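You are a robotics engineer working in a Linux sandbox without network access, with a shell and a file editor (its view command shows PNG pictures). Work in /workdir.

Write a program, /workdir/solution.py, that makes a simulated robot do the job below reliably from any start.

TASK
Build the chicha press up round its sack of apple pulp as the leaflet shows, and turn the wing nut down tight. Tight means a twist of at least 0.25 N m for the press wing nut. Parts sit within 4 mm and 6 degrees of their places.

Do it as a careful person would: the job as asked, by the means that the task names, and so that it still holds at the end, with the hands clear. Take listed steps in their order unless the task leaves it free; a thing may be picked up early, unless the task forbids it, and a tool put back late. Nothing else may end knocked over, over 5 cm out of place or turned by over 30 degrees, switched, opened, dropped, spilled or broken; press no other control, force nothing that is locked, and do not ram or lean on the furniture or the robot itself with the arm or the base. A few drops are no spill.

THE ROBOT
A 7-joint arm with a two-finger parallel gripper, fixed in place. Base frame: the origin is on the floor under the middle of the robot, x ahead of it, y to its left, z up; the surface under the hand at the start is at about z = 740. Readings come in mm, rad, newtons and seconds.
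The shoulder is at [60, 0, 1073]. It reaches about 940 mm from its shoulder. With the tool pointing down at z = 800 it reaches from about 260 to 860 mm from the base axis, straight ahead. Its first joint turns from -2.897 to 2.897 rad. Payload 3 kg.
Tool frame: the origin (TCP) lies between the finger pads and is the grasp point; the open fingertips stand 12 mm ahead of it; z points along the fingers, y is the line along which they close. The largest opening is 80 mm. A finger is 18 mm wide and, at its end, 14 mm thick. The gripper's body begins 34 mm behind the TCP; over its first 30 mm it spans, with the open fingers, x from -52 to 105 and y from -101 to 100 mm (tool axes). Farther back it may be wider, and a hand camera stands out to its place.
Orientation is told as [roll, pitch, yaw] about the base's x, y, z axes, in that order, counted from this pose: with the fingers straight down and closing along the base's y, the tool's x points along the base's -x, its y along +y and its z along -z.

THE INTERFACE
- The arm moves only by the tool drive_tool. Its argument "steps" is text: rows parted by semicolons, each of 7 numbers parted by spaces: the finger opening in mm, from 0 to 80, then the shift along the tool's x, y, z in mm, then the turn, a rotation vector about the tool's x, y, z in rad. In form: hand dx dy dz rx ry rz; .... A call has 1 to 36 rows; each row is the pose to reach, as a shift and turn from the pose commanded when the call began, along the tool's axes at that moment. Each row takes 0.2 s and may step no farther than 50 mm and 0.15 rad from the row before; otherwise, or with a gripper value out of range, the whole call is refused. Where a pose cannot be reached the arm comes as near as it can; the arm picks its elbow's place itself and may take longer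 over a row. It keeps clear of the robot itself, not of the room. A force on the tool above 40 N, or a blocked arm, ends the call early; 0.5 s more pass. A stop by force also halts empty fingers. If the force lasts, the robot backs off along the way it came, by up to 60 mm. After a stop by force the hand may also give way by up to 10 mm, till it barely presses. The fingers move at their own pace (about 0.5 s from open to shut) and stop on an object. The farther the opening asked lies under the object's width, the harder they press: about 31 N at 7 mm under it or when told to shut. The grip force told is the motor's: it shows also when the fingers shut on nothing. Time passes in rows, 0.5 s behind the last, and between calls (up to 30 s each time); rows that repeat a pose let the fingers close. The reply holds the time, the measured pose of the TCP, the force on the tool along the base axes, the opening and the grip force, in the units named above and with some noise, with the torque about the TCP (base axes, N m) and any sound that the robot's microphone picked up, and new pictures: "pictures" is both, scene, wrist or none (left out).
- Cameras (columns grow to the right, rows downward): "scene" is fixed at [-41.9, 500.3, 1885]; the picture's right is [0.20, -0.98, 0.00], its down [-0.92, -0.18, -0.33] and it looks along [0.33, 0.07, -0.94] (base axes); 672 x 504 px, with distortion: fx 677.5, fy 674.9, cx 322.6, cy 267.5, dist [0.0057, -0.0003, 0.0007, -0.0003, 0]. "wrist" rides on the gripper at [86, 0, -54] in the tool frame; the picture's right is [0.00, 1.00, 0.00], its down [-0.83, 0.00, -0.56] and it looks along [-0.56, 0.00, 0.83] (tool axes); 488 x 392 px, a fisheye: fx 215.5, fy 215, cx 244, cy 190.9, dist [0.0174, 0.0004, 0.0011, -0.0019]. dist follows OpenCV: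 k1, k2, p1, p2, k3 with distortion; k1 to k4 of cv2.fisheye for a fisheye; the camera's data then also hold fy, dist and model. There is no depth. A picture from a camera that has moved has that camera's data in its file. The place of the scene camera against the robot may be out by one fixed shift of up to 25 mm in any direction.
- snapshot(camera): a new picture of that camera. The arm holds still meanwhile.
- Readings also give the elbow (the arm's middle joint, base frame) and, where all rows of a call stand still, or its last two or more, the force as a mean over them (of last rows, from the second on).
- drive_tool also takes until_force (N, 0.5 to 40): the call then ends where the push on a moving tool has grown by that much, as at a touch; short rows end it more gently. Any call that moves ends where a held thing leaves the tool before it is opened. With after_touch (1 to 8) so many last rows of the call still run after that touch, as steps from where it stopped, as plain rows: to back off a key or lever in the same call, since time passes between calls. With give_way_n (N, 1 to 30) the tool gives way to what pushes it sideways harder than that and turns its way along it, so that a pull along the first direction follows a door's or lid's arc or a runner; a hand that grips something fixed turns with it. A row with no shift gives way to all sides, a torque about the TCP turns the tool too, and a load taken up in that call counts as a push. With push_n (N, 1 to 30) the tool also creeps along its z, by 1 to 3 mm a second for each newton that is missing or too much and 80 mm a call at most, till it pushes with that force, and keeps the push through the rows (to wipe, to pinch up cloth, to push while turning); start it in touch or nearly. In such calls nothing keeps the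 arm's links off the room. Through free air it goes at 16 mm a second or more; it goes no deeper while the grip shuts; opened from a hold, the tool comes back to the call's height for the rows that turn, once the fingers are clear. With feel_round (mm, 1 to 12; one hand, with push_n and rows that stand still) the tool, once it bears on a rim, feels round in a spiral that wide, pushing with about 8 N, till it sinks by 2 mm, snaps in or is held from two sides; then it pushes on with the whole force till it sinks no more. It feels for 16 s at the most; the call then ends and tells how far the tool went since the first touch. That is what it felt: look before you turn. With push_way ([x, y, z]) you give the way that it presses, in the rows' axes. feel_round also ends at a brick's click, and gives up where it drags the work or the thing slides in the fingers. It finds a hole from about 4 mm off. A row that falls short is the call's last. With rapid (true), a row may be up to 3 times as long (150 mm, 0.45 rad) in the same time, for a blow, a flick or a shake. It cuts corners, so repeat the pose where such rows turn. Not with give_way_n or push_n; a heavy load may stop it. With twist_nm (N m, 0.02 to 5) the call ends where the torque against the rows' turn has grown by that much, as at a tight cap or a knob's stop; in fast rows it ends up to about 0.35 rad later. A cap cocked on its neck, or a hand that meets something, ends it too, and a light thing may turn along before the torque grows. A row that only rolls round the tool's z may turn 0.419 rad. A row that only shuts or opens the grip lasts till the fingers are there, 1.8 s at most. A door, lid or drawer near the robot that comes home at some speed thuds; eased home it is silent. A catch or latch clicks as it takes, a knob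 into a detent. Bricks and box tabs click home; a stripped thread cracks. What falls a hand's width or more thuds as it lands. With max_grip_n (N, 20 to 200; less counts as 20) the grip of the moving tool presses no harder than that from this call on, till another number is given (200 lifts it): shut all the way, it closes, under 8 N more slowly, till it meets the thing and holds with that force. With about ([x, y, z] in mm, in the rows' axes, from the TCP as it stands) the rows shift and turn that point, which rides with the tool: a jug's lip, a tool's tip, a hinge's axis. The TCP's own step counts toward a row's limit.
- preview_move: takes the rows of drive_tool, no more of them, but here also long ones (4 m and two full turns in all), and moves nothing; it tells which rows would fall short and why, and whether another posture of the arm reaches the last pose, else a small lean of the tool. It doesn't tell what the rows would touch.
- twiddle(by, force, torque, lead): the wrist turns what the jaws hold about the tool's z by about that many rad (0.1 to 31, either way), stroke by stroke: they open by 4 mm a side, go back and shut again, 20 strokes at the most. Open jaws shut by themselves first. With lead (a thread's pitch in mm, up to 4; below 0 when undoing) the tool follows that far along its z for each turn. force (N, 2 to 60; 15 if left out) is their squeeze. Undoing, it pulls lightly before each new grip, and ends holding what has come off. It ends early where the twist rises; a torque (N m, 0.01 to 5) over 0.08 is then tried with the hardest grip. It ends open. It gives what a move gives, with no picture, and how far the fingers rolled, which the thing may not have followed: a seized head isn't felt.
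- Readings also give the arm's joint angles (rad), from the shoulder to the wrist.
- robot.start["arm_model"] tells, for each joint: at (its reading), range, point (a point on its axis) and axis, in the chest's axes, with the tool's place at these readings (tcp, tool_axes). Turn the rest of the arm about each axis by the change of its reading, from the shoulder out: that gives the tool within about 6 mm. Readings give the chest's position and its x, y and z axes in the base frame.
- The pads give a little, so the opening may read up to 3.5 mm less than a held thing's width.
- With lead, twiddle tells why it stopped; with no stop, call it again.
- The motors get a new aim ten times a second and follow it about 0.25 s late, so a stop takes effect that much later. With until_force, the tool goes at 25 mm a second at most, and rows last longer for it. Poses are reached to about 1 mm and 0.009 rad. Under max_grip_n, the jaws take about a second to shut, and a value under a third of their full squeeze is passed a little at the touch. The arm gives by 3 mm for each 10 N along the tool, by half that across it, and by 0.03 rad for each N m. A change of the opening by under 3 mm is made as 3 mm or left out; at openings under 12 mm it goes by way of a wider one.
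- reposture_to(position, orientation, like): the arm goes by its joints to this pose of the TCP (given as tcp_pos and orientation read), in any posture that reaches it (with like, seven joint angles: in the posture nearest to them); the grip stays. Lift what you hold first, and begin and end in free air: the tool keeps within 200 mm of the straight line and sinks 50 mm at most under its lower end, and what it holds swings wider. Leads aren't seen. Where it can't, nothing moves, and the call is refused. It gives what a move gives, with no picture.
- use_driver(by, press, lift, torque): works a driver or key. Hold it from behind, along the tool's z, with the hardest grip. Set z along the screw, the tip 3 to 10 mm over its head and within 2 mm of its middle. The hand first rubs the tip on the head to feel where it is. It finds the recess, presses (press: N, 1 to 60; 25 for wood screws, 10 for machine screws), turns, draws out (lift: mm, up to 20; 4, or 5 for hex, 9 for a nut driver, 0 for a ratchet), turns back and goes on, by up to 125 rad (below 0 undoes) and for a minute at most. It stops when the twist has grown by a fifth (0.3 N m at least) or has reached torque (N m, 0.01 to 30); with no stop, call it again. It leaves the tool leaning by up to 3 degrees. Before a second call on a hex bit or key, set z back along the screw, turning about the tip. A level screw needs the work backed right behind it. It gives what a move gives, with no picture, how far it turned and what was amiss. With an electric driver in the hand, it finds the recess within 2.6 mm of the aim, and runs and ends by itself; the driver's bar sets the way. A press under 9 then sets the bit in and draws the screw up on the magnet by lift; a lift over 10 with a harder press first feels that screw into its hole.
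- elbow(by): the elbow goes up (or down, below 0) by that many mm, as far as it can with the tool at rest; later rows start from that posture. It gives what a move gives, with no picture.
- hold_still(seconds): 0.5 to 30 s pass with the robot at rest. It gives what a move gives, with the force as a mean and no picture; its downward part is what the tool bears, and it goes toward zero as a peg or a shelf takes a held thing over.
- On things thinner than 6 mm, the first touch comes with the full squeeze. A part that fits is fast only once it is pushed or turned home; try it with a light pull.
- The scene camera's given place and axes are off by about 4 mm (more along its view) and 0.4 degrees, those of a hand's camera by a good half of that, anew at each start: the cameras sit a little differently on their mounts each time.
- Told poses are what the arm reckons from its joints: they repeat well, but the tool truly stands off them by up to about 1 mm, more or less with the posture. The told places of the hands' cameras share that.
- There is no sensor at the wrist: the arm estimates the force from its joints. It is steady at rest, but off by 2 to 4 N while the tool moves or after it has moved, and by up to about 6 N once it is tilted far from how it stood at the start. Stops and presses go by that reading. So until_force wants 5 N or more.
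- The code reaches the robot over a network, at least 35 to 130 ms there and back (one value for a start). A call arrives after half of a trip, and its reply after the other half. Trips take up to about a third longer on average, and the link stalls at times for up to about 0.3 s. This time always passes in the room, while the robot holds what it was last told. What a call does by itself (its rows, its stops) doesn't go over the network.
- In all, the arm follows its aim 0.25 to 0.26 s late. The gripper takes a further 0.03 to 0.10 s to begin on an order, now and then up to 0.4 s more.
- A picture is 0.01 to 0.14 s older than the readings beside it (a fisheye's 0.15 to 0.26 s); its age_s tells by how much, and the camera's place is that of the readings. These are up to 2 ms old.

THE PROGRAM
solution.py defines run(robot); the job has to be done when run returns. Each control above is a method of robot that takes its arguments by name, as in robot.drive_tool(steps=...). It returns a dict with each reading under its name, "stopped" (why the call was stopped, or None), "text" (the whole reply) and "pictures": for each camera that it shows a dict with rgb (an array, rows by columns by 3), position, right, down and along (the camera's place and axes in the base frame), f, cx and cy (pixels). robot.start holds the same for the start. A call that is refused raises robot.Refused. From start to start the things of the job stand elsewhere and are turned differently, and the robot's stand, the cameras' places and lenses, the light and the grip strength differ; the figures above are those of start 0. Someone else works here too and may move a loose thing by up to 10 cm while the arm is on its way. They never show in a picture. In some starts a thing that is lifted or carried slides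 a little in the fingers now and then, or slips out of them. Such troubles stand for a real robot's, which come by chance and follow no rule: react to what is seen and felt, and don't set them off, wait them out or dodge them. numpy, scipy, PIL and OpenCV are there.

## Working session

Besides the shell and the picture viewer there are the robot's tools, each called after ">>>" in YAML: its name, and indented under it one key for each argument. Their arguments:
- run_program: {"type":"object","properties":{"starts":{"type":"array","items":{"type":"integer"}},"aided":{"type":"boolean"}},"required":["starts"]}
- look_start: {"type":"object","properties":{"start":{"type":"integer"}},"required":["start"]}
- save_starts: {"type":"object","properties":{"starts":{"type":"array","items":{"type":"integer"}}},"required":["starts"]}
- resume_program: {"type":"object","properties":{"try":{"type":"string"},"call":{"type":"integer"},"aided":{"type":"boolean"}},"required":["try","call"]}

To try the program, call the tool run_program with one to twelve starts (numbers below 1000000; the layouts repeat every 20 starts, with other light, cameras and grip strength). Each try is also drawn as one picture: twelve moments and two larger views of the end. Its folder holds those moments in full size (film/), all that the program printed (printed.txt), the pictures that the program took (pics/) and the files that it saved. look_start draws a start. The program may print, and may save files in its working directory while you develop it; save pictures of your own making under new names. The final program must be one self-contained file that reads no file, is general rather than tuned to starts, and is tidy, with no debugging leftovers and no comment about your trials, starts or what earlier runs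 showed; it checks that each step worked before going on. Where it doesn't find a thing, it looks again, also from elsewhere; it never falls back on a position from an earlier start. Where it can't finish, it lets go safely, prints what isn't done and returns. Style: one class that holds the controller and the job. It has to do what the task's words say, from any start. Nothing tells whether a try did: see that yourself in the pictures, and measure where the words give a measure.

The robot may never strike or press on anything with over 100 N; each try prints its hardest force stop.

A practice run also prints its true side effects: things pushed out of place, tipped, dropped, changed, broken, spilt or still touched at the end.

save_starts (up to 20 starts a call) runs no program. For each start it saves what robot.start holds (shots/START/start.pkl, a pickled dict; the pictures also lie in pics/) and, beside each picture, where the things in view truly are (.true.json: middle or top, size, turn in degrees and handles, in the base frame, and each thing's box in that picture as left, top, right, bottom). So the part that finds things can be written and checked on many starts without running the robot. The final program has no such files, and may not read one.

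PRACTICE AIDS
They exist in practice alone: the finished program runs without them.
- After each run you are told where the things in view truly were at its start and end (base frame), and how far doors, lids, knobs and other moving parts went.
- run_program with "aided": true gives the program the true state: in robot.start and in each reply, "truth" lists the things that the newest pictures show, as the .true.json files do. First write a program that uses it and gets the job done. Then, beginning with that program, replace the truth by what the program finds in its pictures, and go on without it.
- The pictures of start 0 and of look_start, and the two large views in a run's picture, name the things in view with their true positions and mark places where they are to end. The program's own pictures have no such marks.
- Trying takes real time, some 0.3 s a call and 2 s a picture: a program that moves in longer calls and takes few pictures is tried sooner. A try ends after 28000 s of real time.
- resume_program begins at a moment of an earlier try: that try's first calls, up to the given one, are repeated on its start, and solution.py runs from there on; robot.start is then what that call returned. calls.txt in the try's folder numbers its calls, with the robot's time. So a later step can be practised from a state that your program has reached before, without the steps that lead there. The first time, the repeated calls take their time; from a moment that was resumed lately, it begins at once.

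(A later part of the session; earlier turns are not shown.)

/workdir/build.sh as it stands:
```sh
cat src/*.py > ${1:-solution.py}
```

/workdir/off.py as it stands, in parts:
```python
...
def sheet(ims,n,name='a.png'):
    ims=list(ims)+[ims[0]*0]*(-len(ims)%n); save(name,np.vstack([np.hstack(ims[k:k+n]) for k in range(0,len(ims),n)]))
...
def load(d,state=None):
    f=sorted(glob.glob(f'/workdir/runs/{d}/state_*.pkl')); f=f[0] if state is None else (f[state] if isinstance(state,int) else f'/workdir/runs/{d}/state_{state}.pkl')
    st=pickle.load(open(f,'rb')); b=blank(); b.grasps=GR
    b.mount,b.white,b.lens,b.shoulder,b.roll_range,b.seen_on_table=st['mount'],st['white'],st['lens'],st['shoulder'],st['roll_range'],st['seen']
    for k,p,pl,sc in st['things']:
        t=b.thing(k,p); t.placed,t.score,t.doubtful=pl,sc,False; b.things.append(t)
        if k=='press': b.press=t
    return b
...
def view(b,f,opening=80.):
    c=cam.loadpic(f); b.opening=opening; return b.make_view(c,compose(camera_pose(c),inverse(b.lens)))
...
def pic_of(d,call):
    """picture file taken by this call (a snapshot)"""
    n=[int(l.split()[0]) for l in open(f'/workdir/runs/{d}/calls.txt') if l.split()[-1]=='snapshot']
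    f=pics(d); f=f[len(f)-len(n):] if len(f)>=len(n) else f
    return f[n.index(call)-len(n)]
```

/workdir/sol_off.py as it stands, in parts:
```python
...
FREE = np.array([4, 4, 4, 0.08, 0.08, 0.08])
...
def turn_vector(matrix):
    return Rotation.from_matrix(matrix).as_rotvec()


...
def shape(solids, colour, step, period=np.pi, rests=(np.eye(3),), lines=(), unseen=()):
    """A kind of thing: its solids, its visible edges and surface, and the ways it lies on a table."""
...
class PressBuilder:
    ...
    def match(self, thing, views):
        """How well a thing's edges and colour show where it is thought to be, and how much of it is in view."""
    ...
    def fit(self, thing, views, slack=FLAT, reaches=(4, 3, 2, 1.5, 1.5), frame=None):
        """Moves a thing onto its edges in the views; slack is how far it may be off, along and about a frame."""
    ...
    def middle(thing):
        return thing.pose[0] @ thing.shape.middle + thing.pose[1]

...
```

```bash
cd /workdir && ls runs/018_start17 runs/018_start17/film runs/018_start17/pics | head -80; cat runs/017_start17/log.txt | cut -c1-200 | tail -120
```

```text
runs/018_start17:
calls.txt
film
film.png
log.txt
pics
printed.txt
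solution.py
state_0335.pkl

runs/018_start17/film:
00_0s.png
01_31s.png
02_60s.png
03_141s.png
04_193s.png
05_249s.png
06_327s.png
07_409s.png
08_521s.png
09_717s.png
10_884s.png
11_1039s.png

runs/018_start17/pics:
374_wrist.json
374_wrist.png
377_wrist.json
377_wrist.png
379_wrist.json
379_wrist.png
384_wrist.json
384_wrist.png
387_wrist.json
387_wrist.png
391_wrist.json
391_wrist.png
400_wrist.json
400_wrist.png
425_wrist.json
425_wrist.png
449_wrist.json
449_wrist.png
473_wrist.json
473_wrist.png
559_wrist.json
559_wrist.png
   seat fit [-0.9 -0.2  0.2] [-0.3 -0.1 -0.2] edges 0.74
   seated, calls 1  true [('stave', array([-0.8, -1. , -0.5]), -162.0, 0)]
PICK hoop [ 683.2 -218.1  749.5]  cost 5.9 w18 open 31 tilt 40/40 drop 0 call 231 t 503.0 cpu 137
   track [0.9 2.1 0. ] [ 0.  0. -1.] rate 0.72  true [(' hoop', array([-2.1, -2. , -0.5]), 20.0, 0)]
   track [-0.1 -0.5  0. ] [-0.  -0.   2.8] rate 0.84  true [(' hoop', array([-2. , -1.5, -0.5]), 20.0, 0)]
   settle 1 [-0.9 -0.5 -0.4] [0.2 0.2 0.2] [ 0.  -0.2  0.2]
   hold [-3.2 -0.1 -1.3] [ 1.9 -0.8 -1.4] rate 0.86 call 240  true [(' hoop', array([-1.6, -0.3,  0.2]), 26.0, 0)]
   held at 17.6 joints [ 0.2  0.8 -0.5  1.5 -0.2  1.3 -0.8]
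   hold [-0.  -0.  -0.1] [-0.1  0.3 -0.1] rate 0.92 call 242  true [(' hoop', array([-0.6, -0.8,  0.6]), 60.0, 1)]
   settle 2 [ 0.6  0.7 -0.2] [-0.3  0.1 -0.1] [-0.1 -0.2  0.3]
   open 23 at [514.5 240.7 913.8] F [0.4, 0.4, -2.3] call 245
   put True call 247  true [(' hoop', array([-0. , -3.3,  0.5]), 60.0, 0)]
   seat fit [ 0.8 -2.   0.7] [ 0.3  0.3 -0. ] edges 0.83
   seated, calls 1  true [(' hoop', array([-0. , -3.3,  0.5]), 60.0, 0)]
PICK plate [432.3  15.6 755.5]  cost 5.1 w18 open 31 tilt 8/8 drop 0 call 248 t 544.1 cpu 141
   track [-1.  2.  0.] [ 0.  -0.   0.1] rate 0.76  true [('plate', array([ 0.7, -1.6, -0.5]), 21.0, 0)]
   track [-0.1  0.3  0. ] [-0.   0.  -0.1] rate 0.72  true [('plate', array([ 0.8, -1.9, -0.5]), 21.0, 0)]
   settle 0 [-0.4  0.2  0.2] [-0.4  0.2  0.2] [0.1 0.3 0.1]
   hold [ 0.3  0.1 -0.6] [-0.   0.8 -0.2] rate 0.75 call 256  true [('plate', array([ 0.3, -1.6, -1.4]), 21.0, 0)]
   held at 17.2 joints [ 0.6 -0.1 -0.6  2.8 -0.5  0.4 -1.5]
   hold [-0.1  0.1 -0. ] [ 0.   0.7 -0. ] rate 0.77 call 258  true [('plate', array([ 1.5, -0.3, -0.9]), 90.0, 0)]
   hold [ 0.1  0.1 -0.1] [ 0.   0.1 -0. ] rate 0.80 call 260  true [('plate', array([ 1.6,  0.1, -1.1]), 90.0, 1)]
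   settle 0 [ 0.4 -0.2 -0.4] [ 0.4 -0.2 -0.4] [-0.3  0.1  0.3]
     call 261 drive_tool stopped in row 24: the force on the tool changed by as much as was ask [] F [0.6, -0.5, 0.0]
   open 23 at [548.1 221.  902.2] F [0.6, -0.5, 0.0] call 261
   put True call 263  true [('plate', array([-0. ,  0.9, -0.5]), 89.0, 0)]
   seat fit [-1.4  0.3 -0.6] [-0.4 -0.1 -0.4] edges 0.58
   seated, calls 1  true [('plate', array([-0. ,  0.9, -0.5]), 89.0, 0)]
PICK plate [ 381.  -256.2  755.5]  cost 5.1 w18 open 31 tilt 8/8 drop 0 call 264 t 573.9 cpu 143
   (posture) [ 0.6  0.  -0.6 -0.   0.2  0.  -0.2] 268
   track [-1.3 -0.5  0. ] [-0.  -0.   0.1] rate 0.79  true [('plate', array([ 1.2,  0.7, -0.5]), 118.0, 0)]
   track [-0.  -0.2  0. ] [ 0.   0.  -0.1] rate 0.73  true [('plate', array([ 1.3,  0.9, -0.5]), 118.0, 0)]
   settle 2 [-1.1 -0.6 -0.5] [ 0.2 -0.4 -0.1] [-0.3 -0.1  0.3]
   hold [ 0.3  0.2 -0.7] [ 0.2  0.8 -0.6] rate 0.76 call 277  true [('plate', array([ 1. ,  0.2, -0.9]), 118.0, 0)]
   held at 17.2 joints [-0.1  0.  -0.6  2.7  0.4  0.4  1.6]
   hold [0.1 0.1 0.1] [0.2 0.  0.3] rate 0.74 call 280  true [('plate', array([-0.9, -1.1, -1.5]), -90.0, 1)]
   hold [ 0.   0.1 -0.1] [0.2 0.2 0.1] rate 0.78 call 282  true [('plate', array([-1.2, -1. , -0.9]), -90.0, 0)]
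   settle 0 [ 0.4 -0.3  0.4] [ 0.4 -0.3  0.4] [-0.3  0.6 -0.3]
     call 283 drive_tool stopped in row 23: the force on the tool changed by as much as was ask [] F [0.9, -1.3, 2.0]
   open 23 at [612.3 220.  902.3] F [0.9, -1.3, 2.0] call 283
   put True call 285  true [('plate', array([-0. , -0.5, -0.5]), -90.0, 0)]
   seat fit [ 1.7 -0.3 -1. ] [-0.   0.8  0. ] edges 0.64
   seated, calls 1  true [('plate', array([-0. , -0.5, -0.5]), -90.0, 0)]
PICK block [704.6 134.5 762.5]  cost 1.1 w22 open 35 tilt 15/15 drop 0 call 286 t 619.0 cpu 146
   track [0.1 0.1 0. ] [-0.   0.  -0.1] rate 0.89  true [('block', array([-0.7, -0.6, -0.5]), 127.0, 0)]
   track [0.6 0.7 0. ] [-0.   0.  -0.1] rate 0.88  true [('block', array([-1.3, -1.4, -0.5]), 127.0, 0)]
   settle 0 [-0.3 -0.2 -0.8] [-0.3 -0.2 -0.8] [ 0.1  0.3 -0. ]
   hold [-0.   0.2 -0.8] [ 0.1  0.3 -0.1] rate 0.88 call 294  true [('block', array([-1. , -0.8, -0.8]), 127.0, 0)]
   held at 21.4 joints [ 0.3  0.8 -0.   1.3 -0.1  1.2 -0.4]
   hold [-0.   0.1  0. ] [ 0.1 -0.1 -0.1] rate 0.72 call 296  true [('block', array([-0.7, -0.9, -0.4]), 90.0, 1)]
   hold [ 0. -0.  0.] [-0.  -0.2 -0. ] rate 0.72 call 298  true [('block', array([-1.5,  0. ,  0. ]), 90.0, 1)]
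   settle 1 [ 0.4 -0.2  0.7] [ 0.4  0.1 -0.8] [-0.2  0.1 -0.1]
     call 300 drive_tool stopped in row 9: the force on the tool changed by as much as was aske [] F [0.7, -0.6, 1.3]
   open 27 at [617.3 240.5 929.6] F [0.7, -0.6, 1.3] call 300
   put True call 302  true [('block', array([-1. , -0.3, -0.5]), 90.0, 0)]
   seat fit [ 0.4 -0.3  0.3] [ 0.1 -0.5 -0.3] edges 0.74
   seated, calls 1  true [('block', array([-1. , -0.3, -0.5]), 90.0, 0)]
PICK block [740.1 -39.  762.5]  cost 0.5 w22 open 35 tilt 0/0 drop 0 call 303 t 644.5 cpu 148
   track [-0.4  0.3  0. ] [-0.   0.  -0.1] rate 0.83  true [('block', array([ 0.3, -1.2, -0.5]), -40.0, 0)]
   track [0.1 0.3 0. ] [ 0. -0.  0.] rate 0.84  true [('block', array([ 0.2, -1.6, -0.5]), -40.0, 0)]
   settle 0 [-0.2 -0.4 -0.1] [-0.2 -0.4 -0.1] [0.  0.  0.2]
   hold [-0.8  0.1 -0.7] [-0.  -0.3 -0.5] rate 0.87 call 311  true [('block', array([-0.6, -1.4, -0.5]), -39.0, 0)]
   held at 21.1 joints [-0.   0.7  0.   1.6 -0.   0.9 -0.9]
   hold [ 0.1  0.1 -0.2] [ 0.1 -0.1 -0. ] rate 0.78 call 313  true [('block', array([-1.4, -0.8, -0.3]), -90.0, 0)]
   hold [ 0.1 -0.  -0.1] [-0.1 -0.   0. ] rate 0.76 call 315  true [('block', array([-0.6, -0.1, -0.5]), -90.0, 0)]
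   settle 0 [-0.5 -0.1  0. ] [-0.5 -0.1  0. ] [ 0.1 -0.1  0.2]
     call 316 drive_tool stopped in row 9: the force on the tool changed by as much as was aske [] F [0.8, -0.1, 1.8]
   open 27 at [615.6 199.3 936.3] F [0.8, -0.1, 1.8] call 316
   put True call 318  true [(' hoop', array([ -0.1,  17.7, -12.5]), 60.0, 0), ('block', array([-1.1, -0.3, -0.5]), -90.0, 0)]
   seat fit [-0.3  0.1 -0.1] [ 0.1 -0.   0.3] edges 0.74
   seated, calls 1  true [(' hoop', array([ -0.1,  17.7, -12.5]), 60.0, 0), ('block', array([-1.1, -0.3, -0.5]), -90.0, 0)]
PICK washer [376.7 176.7 746. ]  cost 0.4 w56 open 69 tilt 0/0 drop 0 call 319 t 668.2 cpu 150
   track [1.4 0.4 0. ] [-0.   0.   0.2] rate 0.82  true [('asher', array([-1. , -0.1, -0. ]), -37.0, 0)]
   track [0.3 0.1 0. ] [-0.   0.   0.7] rate 0.77  true [('asher', array([-1.4, -0.2, -0. ]), -37.0, 0)]
   settle 0 [ 0.1  0.  -0.4] [ 0.1  0.  -0.4] [-0. -0.  0.]
   hold [ 0.7  0.2 -1.9] [ 0.1 -0.2  0. ] rate 0.62 call 327  true [('asher', array([-0.7, -0.3, -2.2]), -38.0, 0)]
   held at 54.9 joints [ 0.4  0.   0.2  2.8 -0.   0.3  0.4]
   hold [ 0.3  0.  -0.3] [-0.1  0.4  0. ] rate 0.69 call 329  true [('asher', array([ 0. , -1.1, -1.5]), 46.0, 0)]
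   settle 1 [ 1.  -0.1 -0.5] [-0.1 -0.3 -0.2] [ 0.1  0.5 -0.1]
     call 331 drive_tool stopped in row 19: the force on the tool changed by as much as was ask [] F [0.5, -0.7, -0.9]
   open 61 at [580.4 221.7 949. ] F [0.5, -0.7, -0.9] call 331
   put True call 333  true [('asher', array([ 1. , -1.3,  0. ]), 46.0, 0)]
   seat fit [0.  0.1 1.9] [0.2 0.2 0. ] edges 0.71
   seated, calls 1  true [('asher', array([ 1. , -1.3,  0. ]), 46.0, 0)]
PICK nut [ 515.  -210.3  754. ]  cost 0.0 w36 open 49 tilt 0/0 drop 0 call 334 t 696.0 cpu 151
   track [-0.2  2.7  0. ] [-0.  -0.  -0.3] rate 0.66  true []
   track [0.1 0.2 0. ] [0.  0.  0.2] rate 0.67  true []
   settle 0 [-0.2  0.1 -0.1] [-0.2  0.1 -0.1] [ 0.1  0.  -0. ]
   hold [ 0.4  0.2 -1.2] [-0.  -0.6 -0.1] rate 0.75 call 342  true []
   held at 35.9 joints [-0.1  0.3 -0.3  2.4  0.2  0.5 -2.2]
   hold [ 0.4  0.1 -0.3] [ 0.2 -0.   0.1] rate 0.51 call 344  true []
   settle 2 [-1.6 -0.4  0.7] [ 0.6 -0.7  0.4] [-0.1  0.   0.4]
  nut touch call 347 tool [579.  220.8 979.5] spin 2.90 nut z 225.0 F [-0.3, 0.2, -1.8] T [-0.04, 0.19, 0.01] w 35.9 None
  nut turn call 349 tool [580.  221.7 973.7] spin 1.33 nut z 219.2 F [-4.2, 0.1, 2.0] T [-0.16, 0.2, -0.09] w 35.9 None
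time: 722.6
tcp_pos: [580.0, 221.7, 973.7]
orientation: [0.004, 0.012, 1.331]
contact_force: [-4.2, 0.1, 2.0]
wrist_torque: [-0.16, 0.2, -0.09]
grip_width: 35.9
grip_force: 32.0
joint angles: [0.459, 0.173, -0.056, 2.112, 0.002, 0.867, -0.929]
elbow: [182.8, 56.0, 1370.1]
joints allow a turn about the tool's z of: [2.967, -2.793]
chest position: [-0.1, 0.1, 1072.9]
chest axes: [[1.0, 0.0, 0.0002],
  nut turn call 350 tool [581.5 219.9 973.1] spin -0.24 nut z 218.6 F [-2.4, -0.7, 1.7] T [-0.33, 0.15, -0.17] w 35.9 None
time: 726.4
tcp_pos: [581.5, 219.9, 973.1]
orientation: [0.002, 0.01, -0.239]
contact_force: [-2.4, -0.7, 1.7]
wrist_torque: [-0.33, 0.15, -0.17]
grip_width: 35.9
grip_force: 31.6
joint angles: [0.553, 0.175, -0.161, 2.114, 0.047, 0.866, 0.604]
elbow: [181.9, 59.9, 1369.9]
joints allow a turn about the tool's z of: [1.571, -4.363]
chest position: [-0.0, 0.1, 1072.9]
chest axes: [[1.0, 0.0, 0.0001]
  nut pull False call 351 tool [581.5 219.9 973.1] spin -0.24 nut z 218.6 F [0.6, 0.4, -5.3] T [-0.3, 0.09, -0.22] w 35.9 None
```

```bash
cd /workdir && cat > t21.py <<'E'
from off import *
ims=[cv2.resize(cv2.imread(f'runs/018_start17/pics/{n}_wrist.png')[...,::-1],None,fx=1.5,fy=1.5,interpolation=cv2.INTER_CUBIC) for n in (387,400,473,559)]
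sheet(ims,2)
E
python t21.py; ls pics start0/pics v | head -70
```

```text
pics:

start0/pics:
000_scene.json
000_scene.png
000_wrist.json
000_wrist.png

v:
a.png
b.png
m0.png
m1.png
m2.png
m3.png
m4.png
mounts.pkl
p1.txt
p2.txt
s0.pkl
s1.pkl
s10.pkl
s11.pkl
s12.pkl
s13.pkl
s14.pkl
s15.pkl
s16.pkl
s17.pkl
s18.pkl
s19.pkl
s2.pkl
s3.pkl
s4.pkl
s5.pkl
s6.pkl
s7.pkl
s8.pkl
s9.pkl
```

View /workdir/v/a.png

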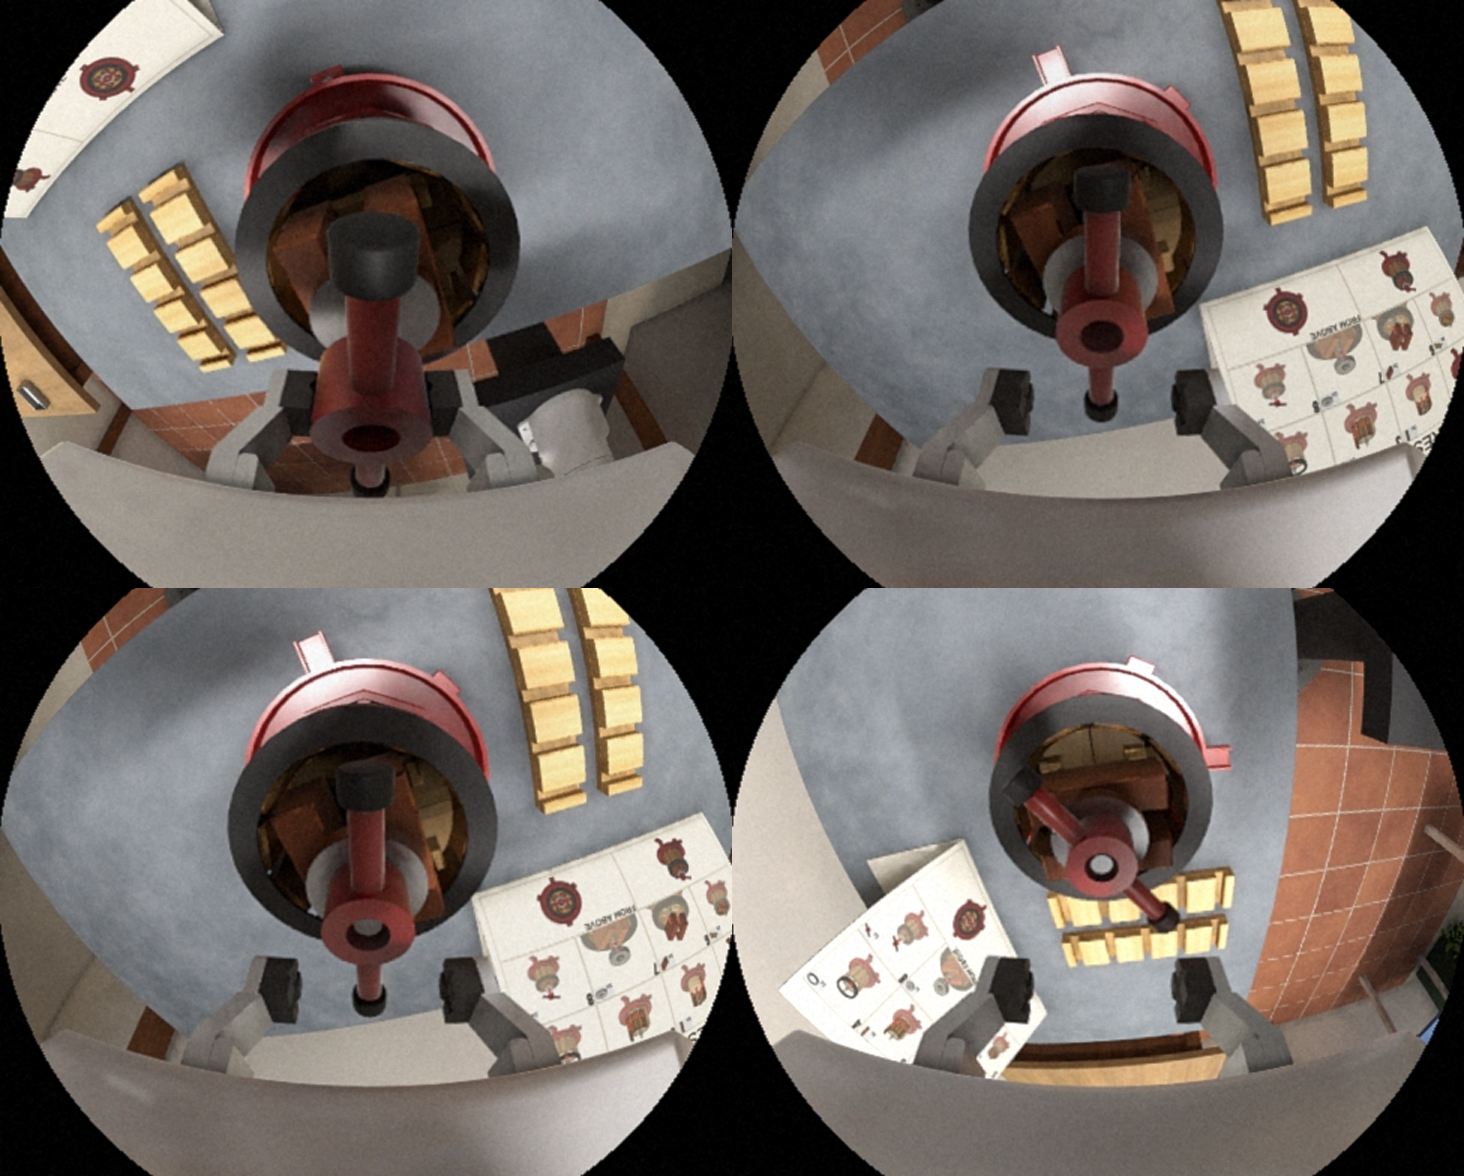

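```bash
cd /workdir && export OMP_NUM_THREADS=1 OPENBLAS_NUM_THREADS=1 && grep -h "hold \[" runs/017_start*/log.txt | awk '{print}' | python -c "
import sys,re
for i,l in enumerate(sys.stdin):
    v=[float(x) for x in re.findall(r'-?\d+\.\d*',l)[:7]]
    if max(map(abs,v[:3]))>1.9 or max(map(abs,v[3:6]))>2.5 or v[6]<.5: print(i,l[:150].rstrip())
"; cat > t22.py <<'E'
from off import *
import re
for d in sys.argv[1:]:
    log=open(f'runs/{d}/log.txt').read()
    calls=[int(x) for x in re.findall(r'put True call (\d+)',log)]
    states=sorted(glob.glob(f'runs/{d}/state_*.pkl'))
    for c in calls:
        nxt=[s for s in states if int(s[-8:-4])>=c+1]
        if not nxt: continue
        b=load(d,nxt[0][-8:-4])
        try: v=view(b,pic_of(d,c+1),40.)
        except ValueError: continue
        out=[]
        for t in [t for t in b.things if t.placed]:
            if t.kind=='stave' and any(x.placed and x.kind=='hoop' for x in b.things): continue
            p=t.pose; m=b.middle(t); b.fit(t,[v],FREE/2,(5,3,2,1.5)); r=b.match(t,[v])
            out.append('%s %.1f/%.0f e%.2f c%.1f a%.2f'%(t.kind[0],np.linalg.norm(b.middle(t)-m),np.degrees(np.linalg.norm(turn_vector(t.pose[0]@p[0].T))),r.edges,r.colour,r.amount/len(t.shape.edges))); t.pose=p
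        print(c,' | '.join(out))
E
python t22.py 017_start17 017_start3
```

```text
17    hold [1.2 0.1 2.4] [ 0.  -0.8 -0.2] rate 0.77 call 153  true [('stave', array([-1.1,  0.6,  1.9]), -126.0, 1)]
30    hold [-2.8  0.2 -1. ] [ 1.5 -1.1 -1.2] rate 0.86 call 243  true [(' hoop', array([-1.1, -0.6,  0.8]), 134.0, 1)]
41    hold [-0.2  0.2 -2. ] [-0.6  0.5 -0.3] rate 0.74 call 318  true [('block', array([ 1.6, -2.2, -0.7]), -161.0, 0)]
78    hold [-3.2 -0.1 -1.3] [ 1.9 -0.8 -1.4] rate 0.86 call 240  true [(' hoop', array([-1.6, -0.3,  0.2]), 26.0, 0)]
106    hold [1.3 0.1 2.6] [-0.  -0.7  0.2] rate 0.77 call 109  true [('stave', array([ 0.9,  0.2, -1.3]), 90.0, 1)]
112    hold [0.7 0.1 2.8] [ 0.5 -1.  -0.1] rate 0.77 call 184  true [('stave', array([ 1.4,  0. , -1. ]), 90.0, 0)]
121    hold [0.7 0.2 2.7] [-0.1 -0.   0.1] rate 0.68 call 281  true [('stave', array([ 1.5, -0. , -1.1]), 90.0, 1)]
154    hold [0.  0.2 3.6] [ 0.1 -0.1  0.1] rate 0.71 call 517  true [('stave', array([-0. ,  0.2, -0.9]), -90.0, 0)]
175    hold [1.3 0.  2.4] [-0.1 -0.6 -0.1] rate 0.78 call 176  true [('stave', array([-1.3,  0.1,  1.5]), 90.0, 1)]
179    hold [-0.6  0.2 -2.2] [0.1 0.1 0.3] rate 0.82 call 206  true [('stave', array([-0.8, -0.9, -2.2]), 2.0, 0)]
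185    hold [-2.6  0.  -1.8] [-2.1 -1.   1.1] rate 0.87 call 245  true [(' hoop', array([ 0.1,  1.3, -0.9]), -84.0, 0)]
193    hold [-2.4  0.  -0.2] [-0.4  0.4  0.3] rate 0.77 call 303  true [('block', array([-1.4, -0.6, -1. ]), 138.0, 1)]
199    hold [ 0.8  0.2 -2.2] [-0.4 -0.7  0. ] rate 0.81 call 342  true [('asher', array([-1.5,  1.3, -1.1]), 4.0, 0)]
60 s 0.6/1 e0.72 c1.0 a0.29
79 s 0.6/0 e0.59 c1.0 a0.19 | s 0.7/0 e0.61 c1.0 a0.19
99 s 0.8/0 e0.68 c0.9 a0.36 | s 0.8/1 e0.74 c1.0 a0.28 | s 0.6/1 e0.68 c1.0 a0.26
118 s 0.5/1 e0.65 c1.0 a0.26 | s 0.6/1 e0.70 c1.0 a0.28 | s 0.7/0 e0.65 c0.9 a0.36 | s 0.4/2 e0.58 c1.0 a0.08
136 s 1.0/2 e0.22 c1.0 a0.08 | s 1.0/0 e0.66 c0.9 a0.28 | s 1.4/0 e0.66 c0.9 a0.37 | s 0.9/1 e0.62 c1.0 a0.25 | s 0.9/1 e0.63 c1.0 a0.16
155 s 1.3/1 e0.68 c1.0 a0.26 | s 0.7/0 e0.56 c1.0 a0.19 | s 0.6/0 e0.53 c1.0 a0.17 | s 0.7/1 e0.46 c1.0 a0.07 | s 0.2/0 e0.65 c0.9 a0.36 | s 1.0/0 e0.64 c0.9 a0.28
174 s 1.4/1 e0.28 c1.0 a0.08 | s 0.4/1 e0.57 c1.0 a0.16 | s 1.1/1 e0.59 c0.9 a0.28 | s 0.7/0 e0.57 c1.0 a0.19 | s 0.8/1 e0.53 c1.0 a0.16 | s 0.6/1 e0.67 c1.0 a0.25 | s 0.6/0 e0.62 c0.9 a0.36
193 s 0.4/1 e0.50 c1.0 a0.18 | s 1.0/1 e0.66 c1.0 a0.39 | s 1.3/1 e0.70 c0.8 a0.39 | s 0.2/1 e0.76 c1.0 a0.18 | s 0.4/0 e0.63 c1.0 a0.17 | s 0.5/1 e0.51 c1.0 a0.19 | s 1.3/1 e0.59 c0.9 a0.26 | s 0.8/1 e0.74 c1.0 a0.31
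212 s 0.5/0 e0.64 c1.0 a0.18 | s 0.6/1 e0.74 c1.0 a0.29 | s 0.7/1 e0.69 c0.9 a0.45 | s 0.9/1 e0.66 c1.0 a0.26 | s 1.3/1 e0.70 c1.0 a0.18 | s 0.4/1 e0.66 c1.0 a0.14 | s 0.3/1 e0.63 c1.0 a0.16 | s 0.9/1 e0.58 c1.0 a0.13 | s 0.3/0 e0.74 c0.8 a0.38
230 s 1.3/1 e0.72 c1.0 a0.27 | s 1.0/1 e0.72 c0.8 a0.42 | s 1.1/1 e0.80 c0.9 a0.42 | s 0.9/1 e0.42 c1.0 a0.18 | s 1.2/1 e0.67 c1.0 a0.23 | s 1.2/1 e0.56 c1.0 a0.18 | s 0.9/1 e0.61 c1.0 a0.17 | s 1.2/1 e0.55 c1.0 a0.20 | s 1.2/2 e0.71 c0.7 a0.25 | s 1.0/0 e0.74 c0.9 a0.32
247 h 2.3/0 e0.81 c0.8 a0.35
263 p 1.6/1 e0.58 c1.0 a0.38 | h 3.3/3 e0.68 c0.8 a0.39
285 p 1.8/1 e0.77 c1.0 a0.48 | p 2.0/1 e0.64 c1.0 a0.31 | h 2.7/1 e0.80 c0.8 a0.41
302 b 0.6/1 e0.74 c1.0 a0.34 | p 1.7/1 e0.72 c1.0 a0.39 | p 2.1/1 e0.76 c1.0 a0.28 | h 3.1/1 e0.86 c0.8 a0.45
318 b 0.3/0 e0.74 c1.0 a0.35 | b 0.8/2 e0.71 c0.9 a0.34 | p 0.8/1 e0.68 c0.9 a0.24 | p 0.6/1 e0.42 c0.6 a0.09 | h 2.5/1 e0.81 c0.9 a0.41
333 b 1.4/1 e0.66 c0.9 a0.34 | b 1.8/2 e0.29 c0.8 a0.22 | p 1.0/1 e0.44 c1.0 a0.09 | p 0.8/1 e0.58 c1.0 a0.12 | h 2.8/0 e0.77 c0.8 a0.37 | w 1.9/0 e0.71 c0.8 a0.47
68 s 0.4/1 e0.70 c1.0 a0.19
86 s 0.7/1 e0.62 c1.0 a0.19 | s 0.8/1 e0.62 c1.0 a0.19
104 s 0.9/1 e0.75 c1.0 a0.28 | s 1.4/1 e0.66 c0.9 a0.36 | s 0.9/1 e0.63 c1.0 a0.26
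125 s 0.4/0 e0.69 c0.9 a0.36 | s 0.6/1 e0.63 c1.0 a0.26 | s 0.9/0 e0.76 c1.0 a0.28 | s 1.3/2 e0.56 c1.0 a0.10
145 s 0.3/1 e0.57 c1.0 a0.27 | s 0.6/1 e0.40 c1.0 a0.10 | s 1.0/1 e0.61 c1.0 a0.28 | s 0.4/1 e0.65 c0.9 a0.36 | s 0.4/1 e0.64 c1.0 a0.15
161 s 1.4/1 e0.38 c1.0 a0.07 | s 1.2/1 e0.64 c1.0 a0.26 | s 0.7/0 e0.52 c1.0 a0.19 | s 0.4/0 e0.53 c0.9 a0.29 | s 1.0/1 e0.55 c1.0 a0.17 | s 2.4/4 e0.58 c0.9 a0.36
181 s 0.2/1 e0.67 c0.9 a0.28 | s 0.6/1 e0.50 c1.0 a0.17 | s 0.4/1 e0.19 c1.0 a0.09 | s 0.6/1 e0.69 c0.9 a0.17 | s 0.5/0 e0.66 c0.8 a0.36 | s 0.8/0 e0.73 c1.0 a0.18 | s 0.6/1 e0.72 c1.0 a0.26
197 s 0.8/1 e0.72 c0.9 a0.38 | s 1.1/0 e0.69 c1.0 a0.18 | s 0.9/1 e0.55 c1.0 a0.22 | s 0.4/1 e0.63 c1.0 a0.35 | s 0.7/1 e0.71 c0.9 a0.29 | s 0.6/1 e0.65 c1.0 a0.26 | s 0.7/1 e0.70 c1.0 a0.16 | s 1.0/2 e0.35 c1.0 a0.15
214 s 0.5/1 e0.61 c1.0 a0.26 | s 0.3/1 e0.70 c1.0 a0.17 | s 1.1/0 e0.59 c1.0 a0.18 | s 0.8/2 e0.71 c0.9 a0.44 | s 0.8/1 e0.75 c0.9 a0.37 | s 0.2/1 e0.35 c1.0 a0.08 | s 0.5/1 e0.59 c1.0 a0.14 | s 0.5/1 e0.59 c1.0 a0.17 | s 1.4/1 e0.73 c1.0 a0.28
234 s 0.4/0 e0.47 c1.0 a0.08 | s 1.0/2 e0.27 c1.0 a0.11 | s 0.6/1 e0.56 c1.0 a0.16 | s 0.7/1 e0.75 c0.9 a0.36 | s 0.8/1 e0.79 c1.0 a0.25 | s 0.7/1 e0.46 c1.0 a0.16 | s 0.7/2 e0.79 c1.0 a0.26 | s 1.2/1 e0.63 c1.0 a0.18 | s 1.1/0 e0.70 c0.9 a0.36 | s 2.6/0 e0.78 c1.0 a0.28
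252 h 1.5/0 e0.70 c0.8 a0.35
271 p 0.9/1 e0.63 c1.0 a0.40 | h 3.1/1 e0.78 c0.8 a0.39
294 p 1.9/1 e0.70 c1.0 a0.47 | p 0.3/2 e0.57 c1.0 a0.31 | h 1.5/1 e0.79 c0.8 a0.39
310 b 1.6/2 e0.59 c1.0 a0.34 | p 3.5/1 e0.50 c0.9 a0.23 | p 1.6/0 e0.59 c1.0 a0.18 | h 2.1/0 e0.74 c0.8 a0.34
333 b 0.6/1 e0.75 c1.0 a0.35 | b 2.4/3 e0.73 c1.0 a0.38 | p 2.3/1 e0.53 c0.9 a0.21 | p 1.9/1 e0.26 c0.7 a0.09 | h 1.9/0 e0.80 c0.8 a0.42
349 b 1.2/1 e0.77 c1.0 a0.34 | b 2.2/1 e0.48 c0.9 a0.22 | p 0.7/1 e0.38 c1.0 a0.11 | p 2.0/3 e0.55 c1.0 a0.11 | h 1.5/0 e0.84 c0.9 a0.36 | w 2.1/0 e0.77 c0.8 a0.47
```

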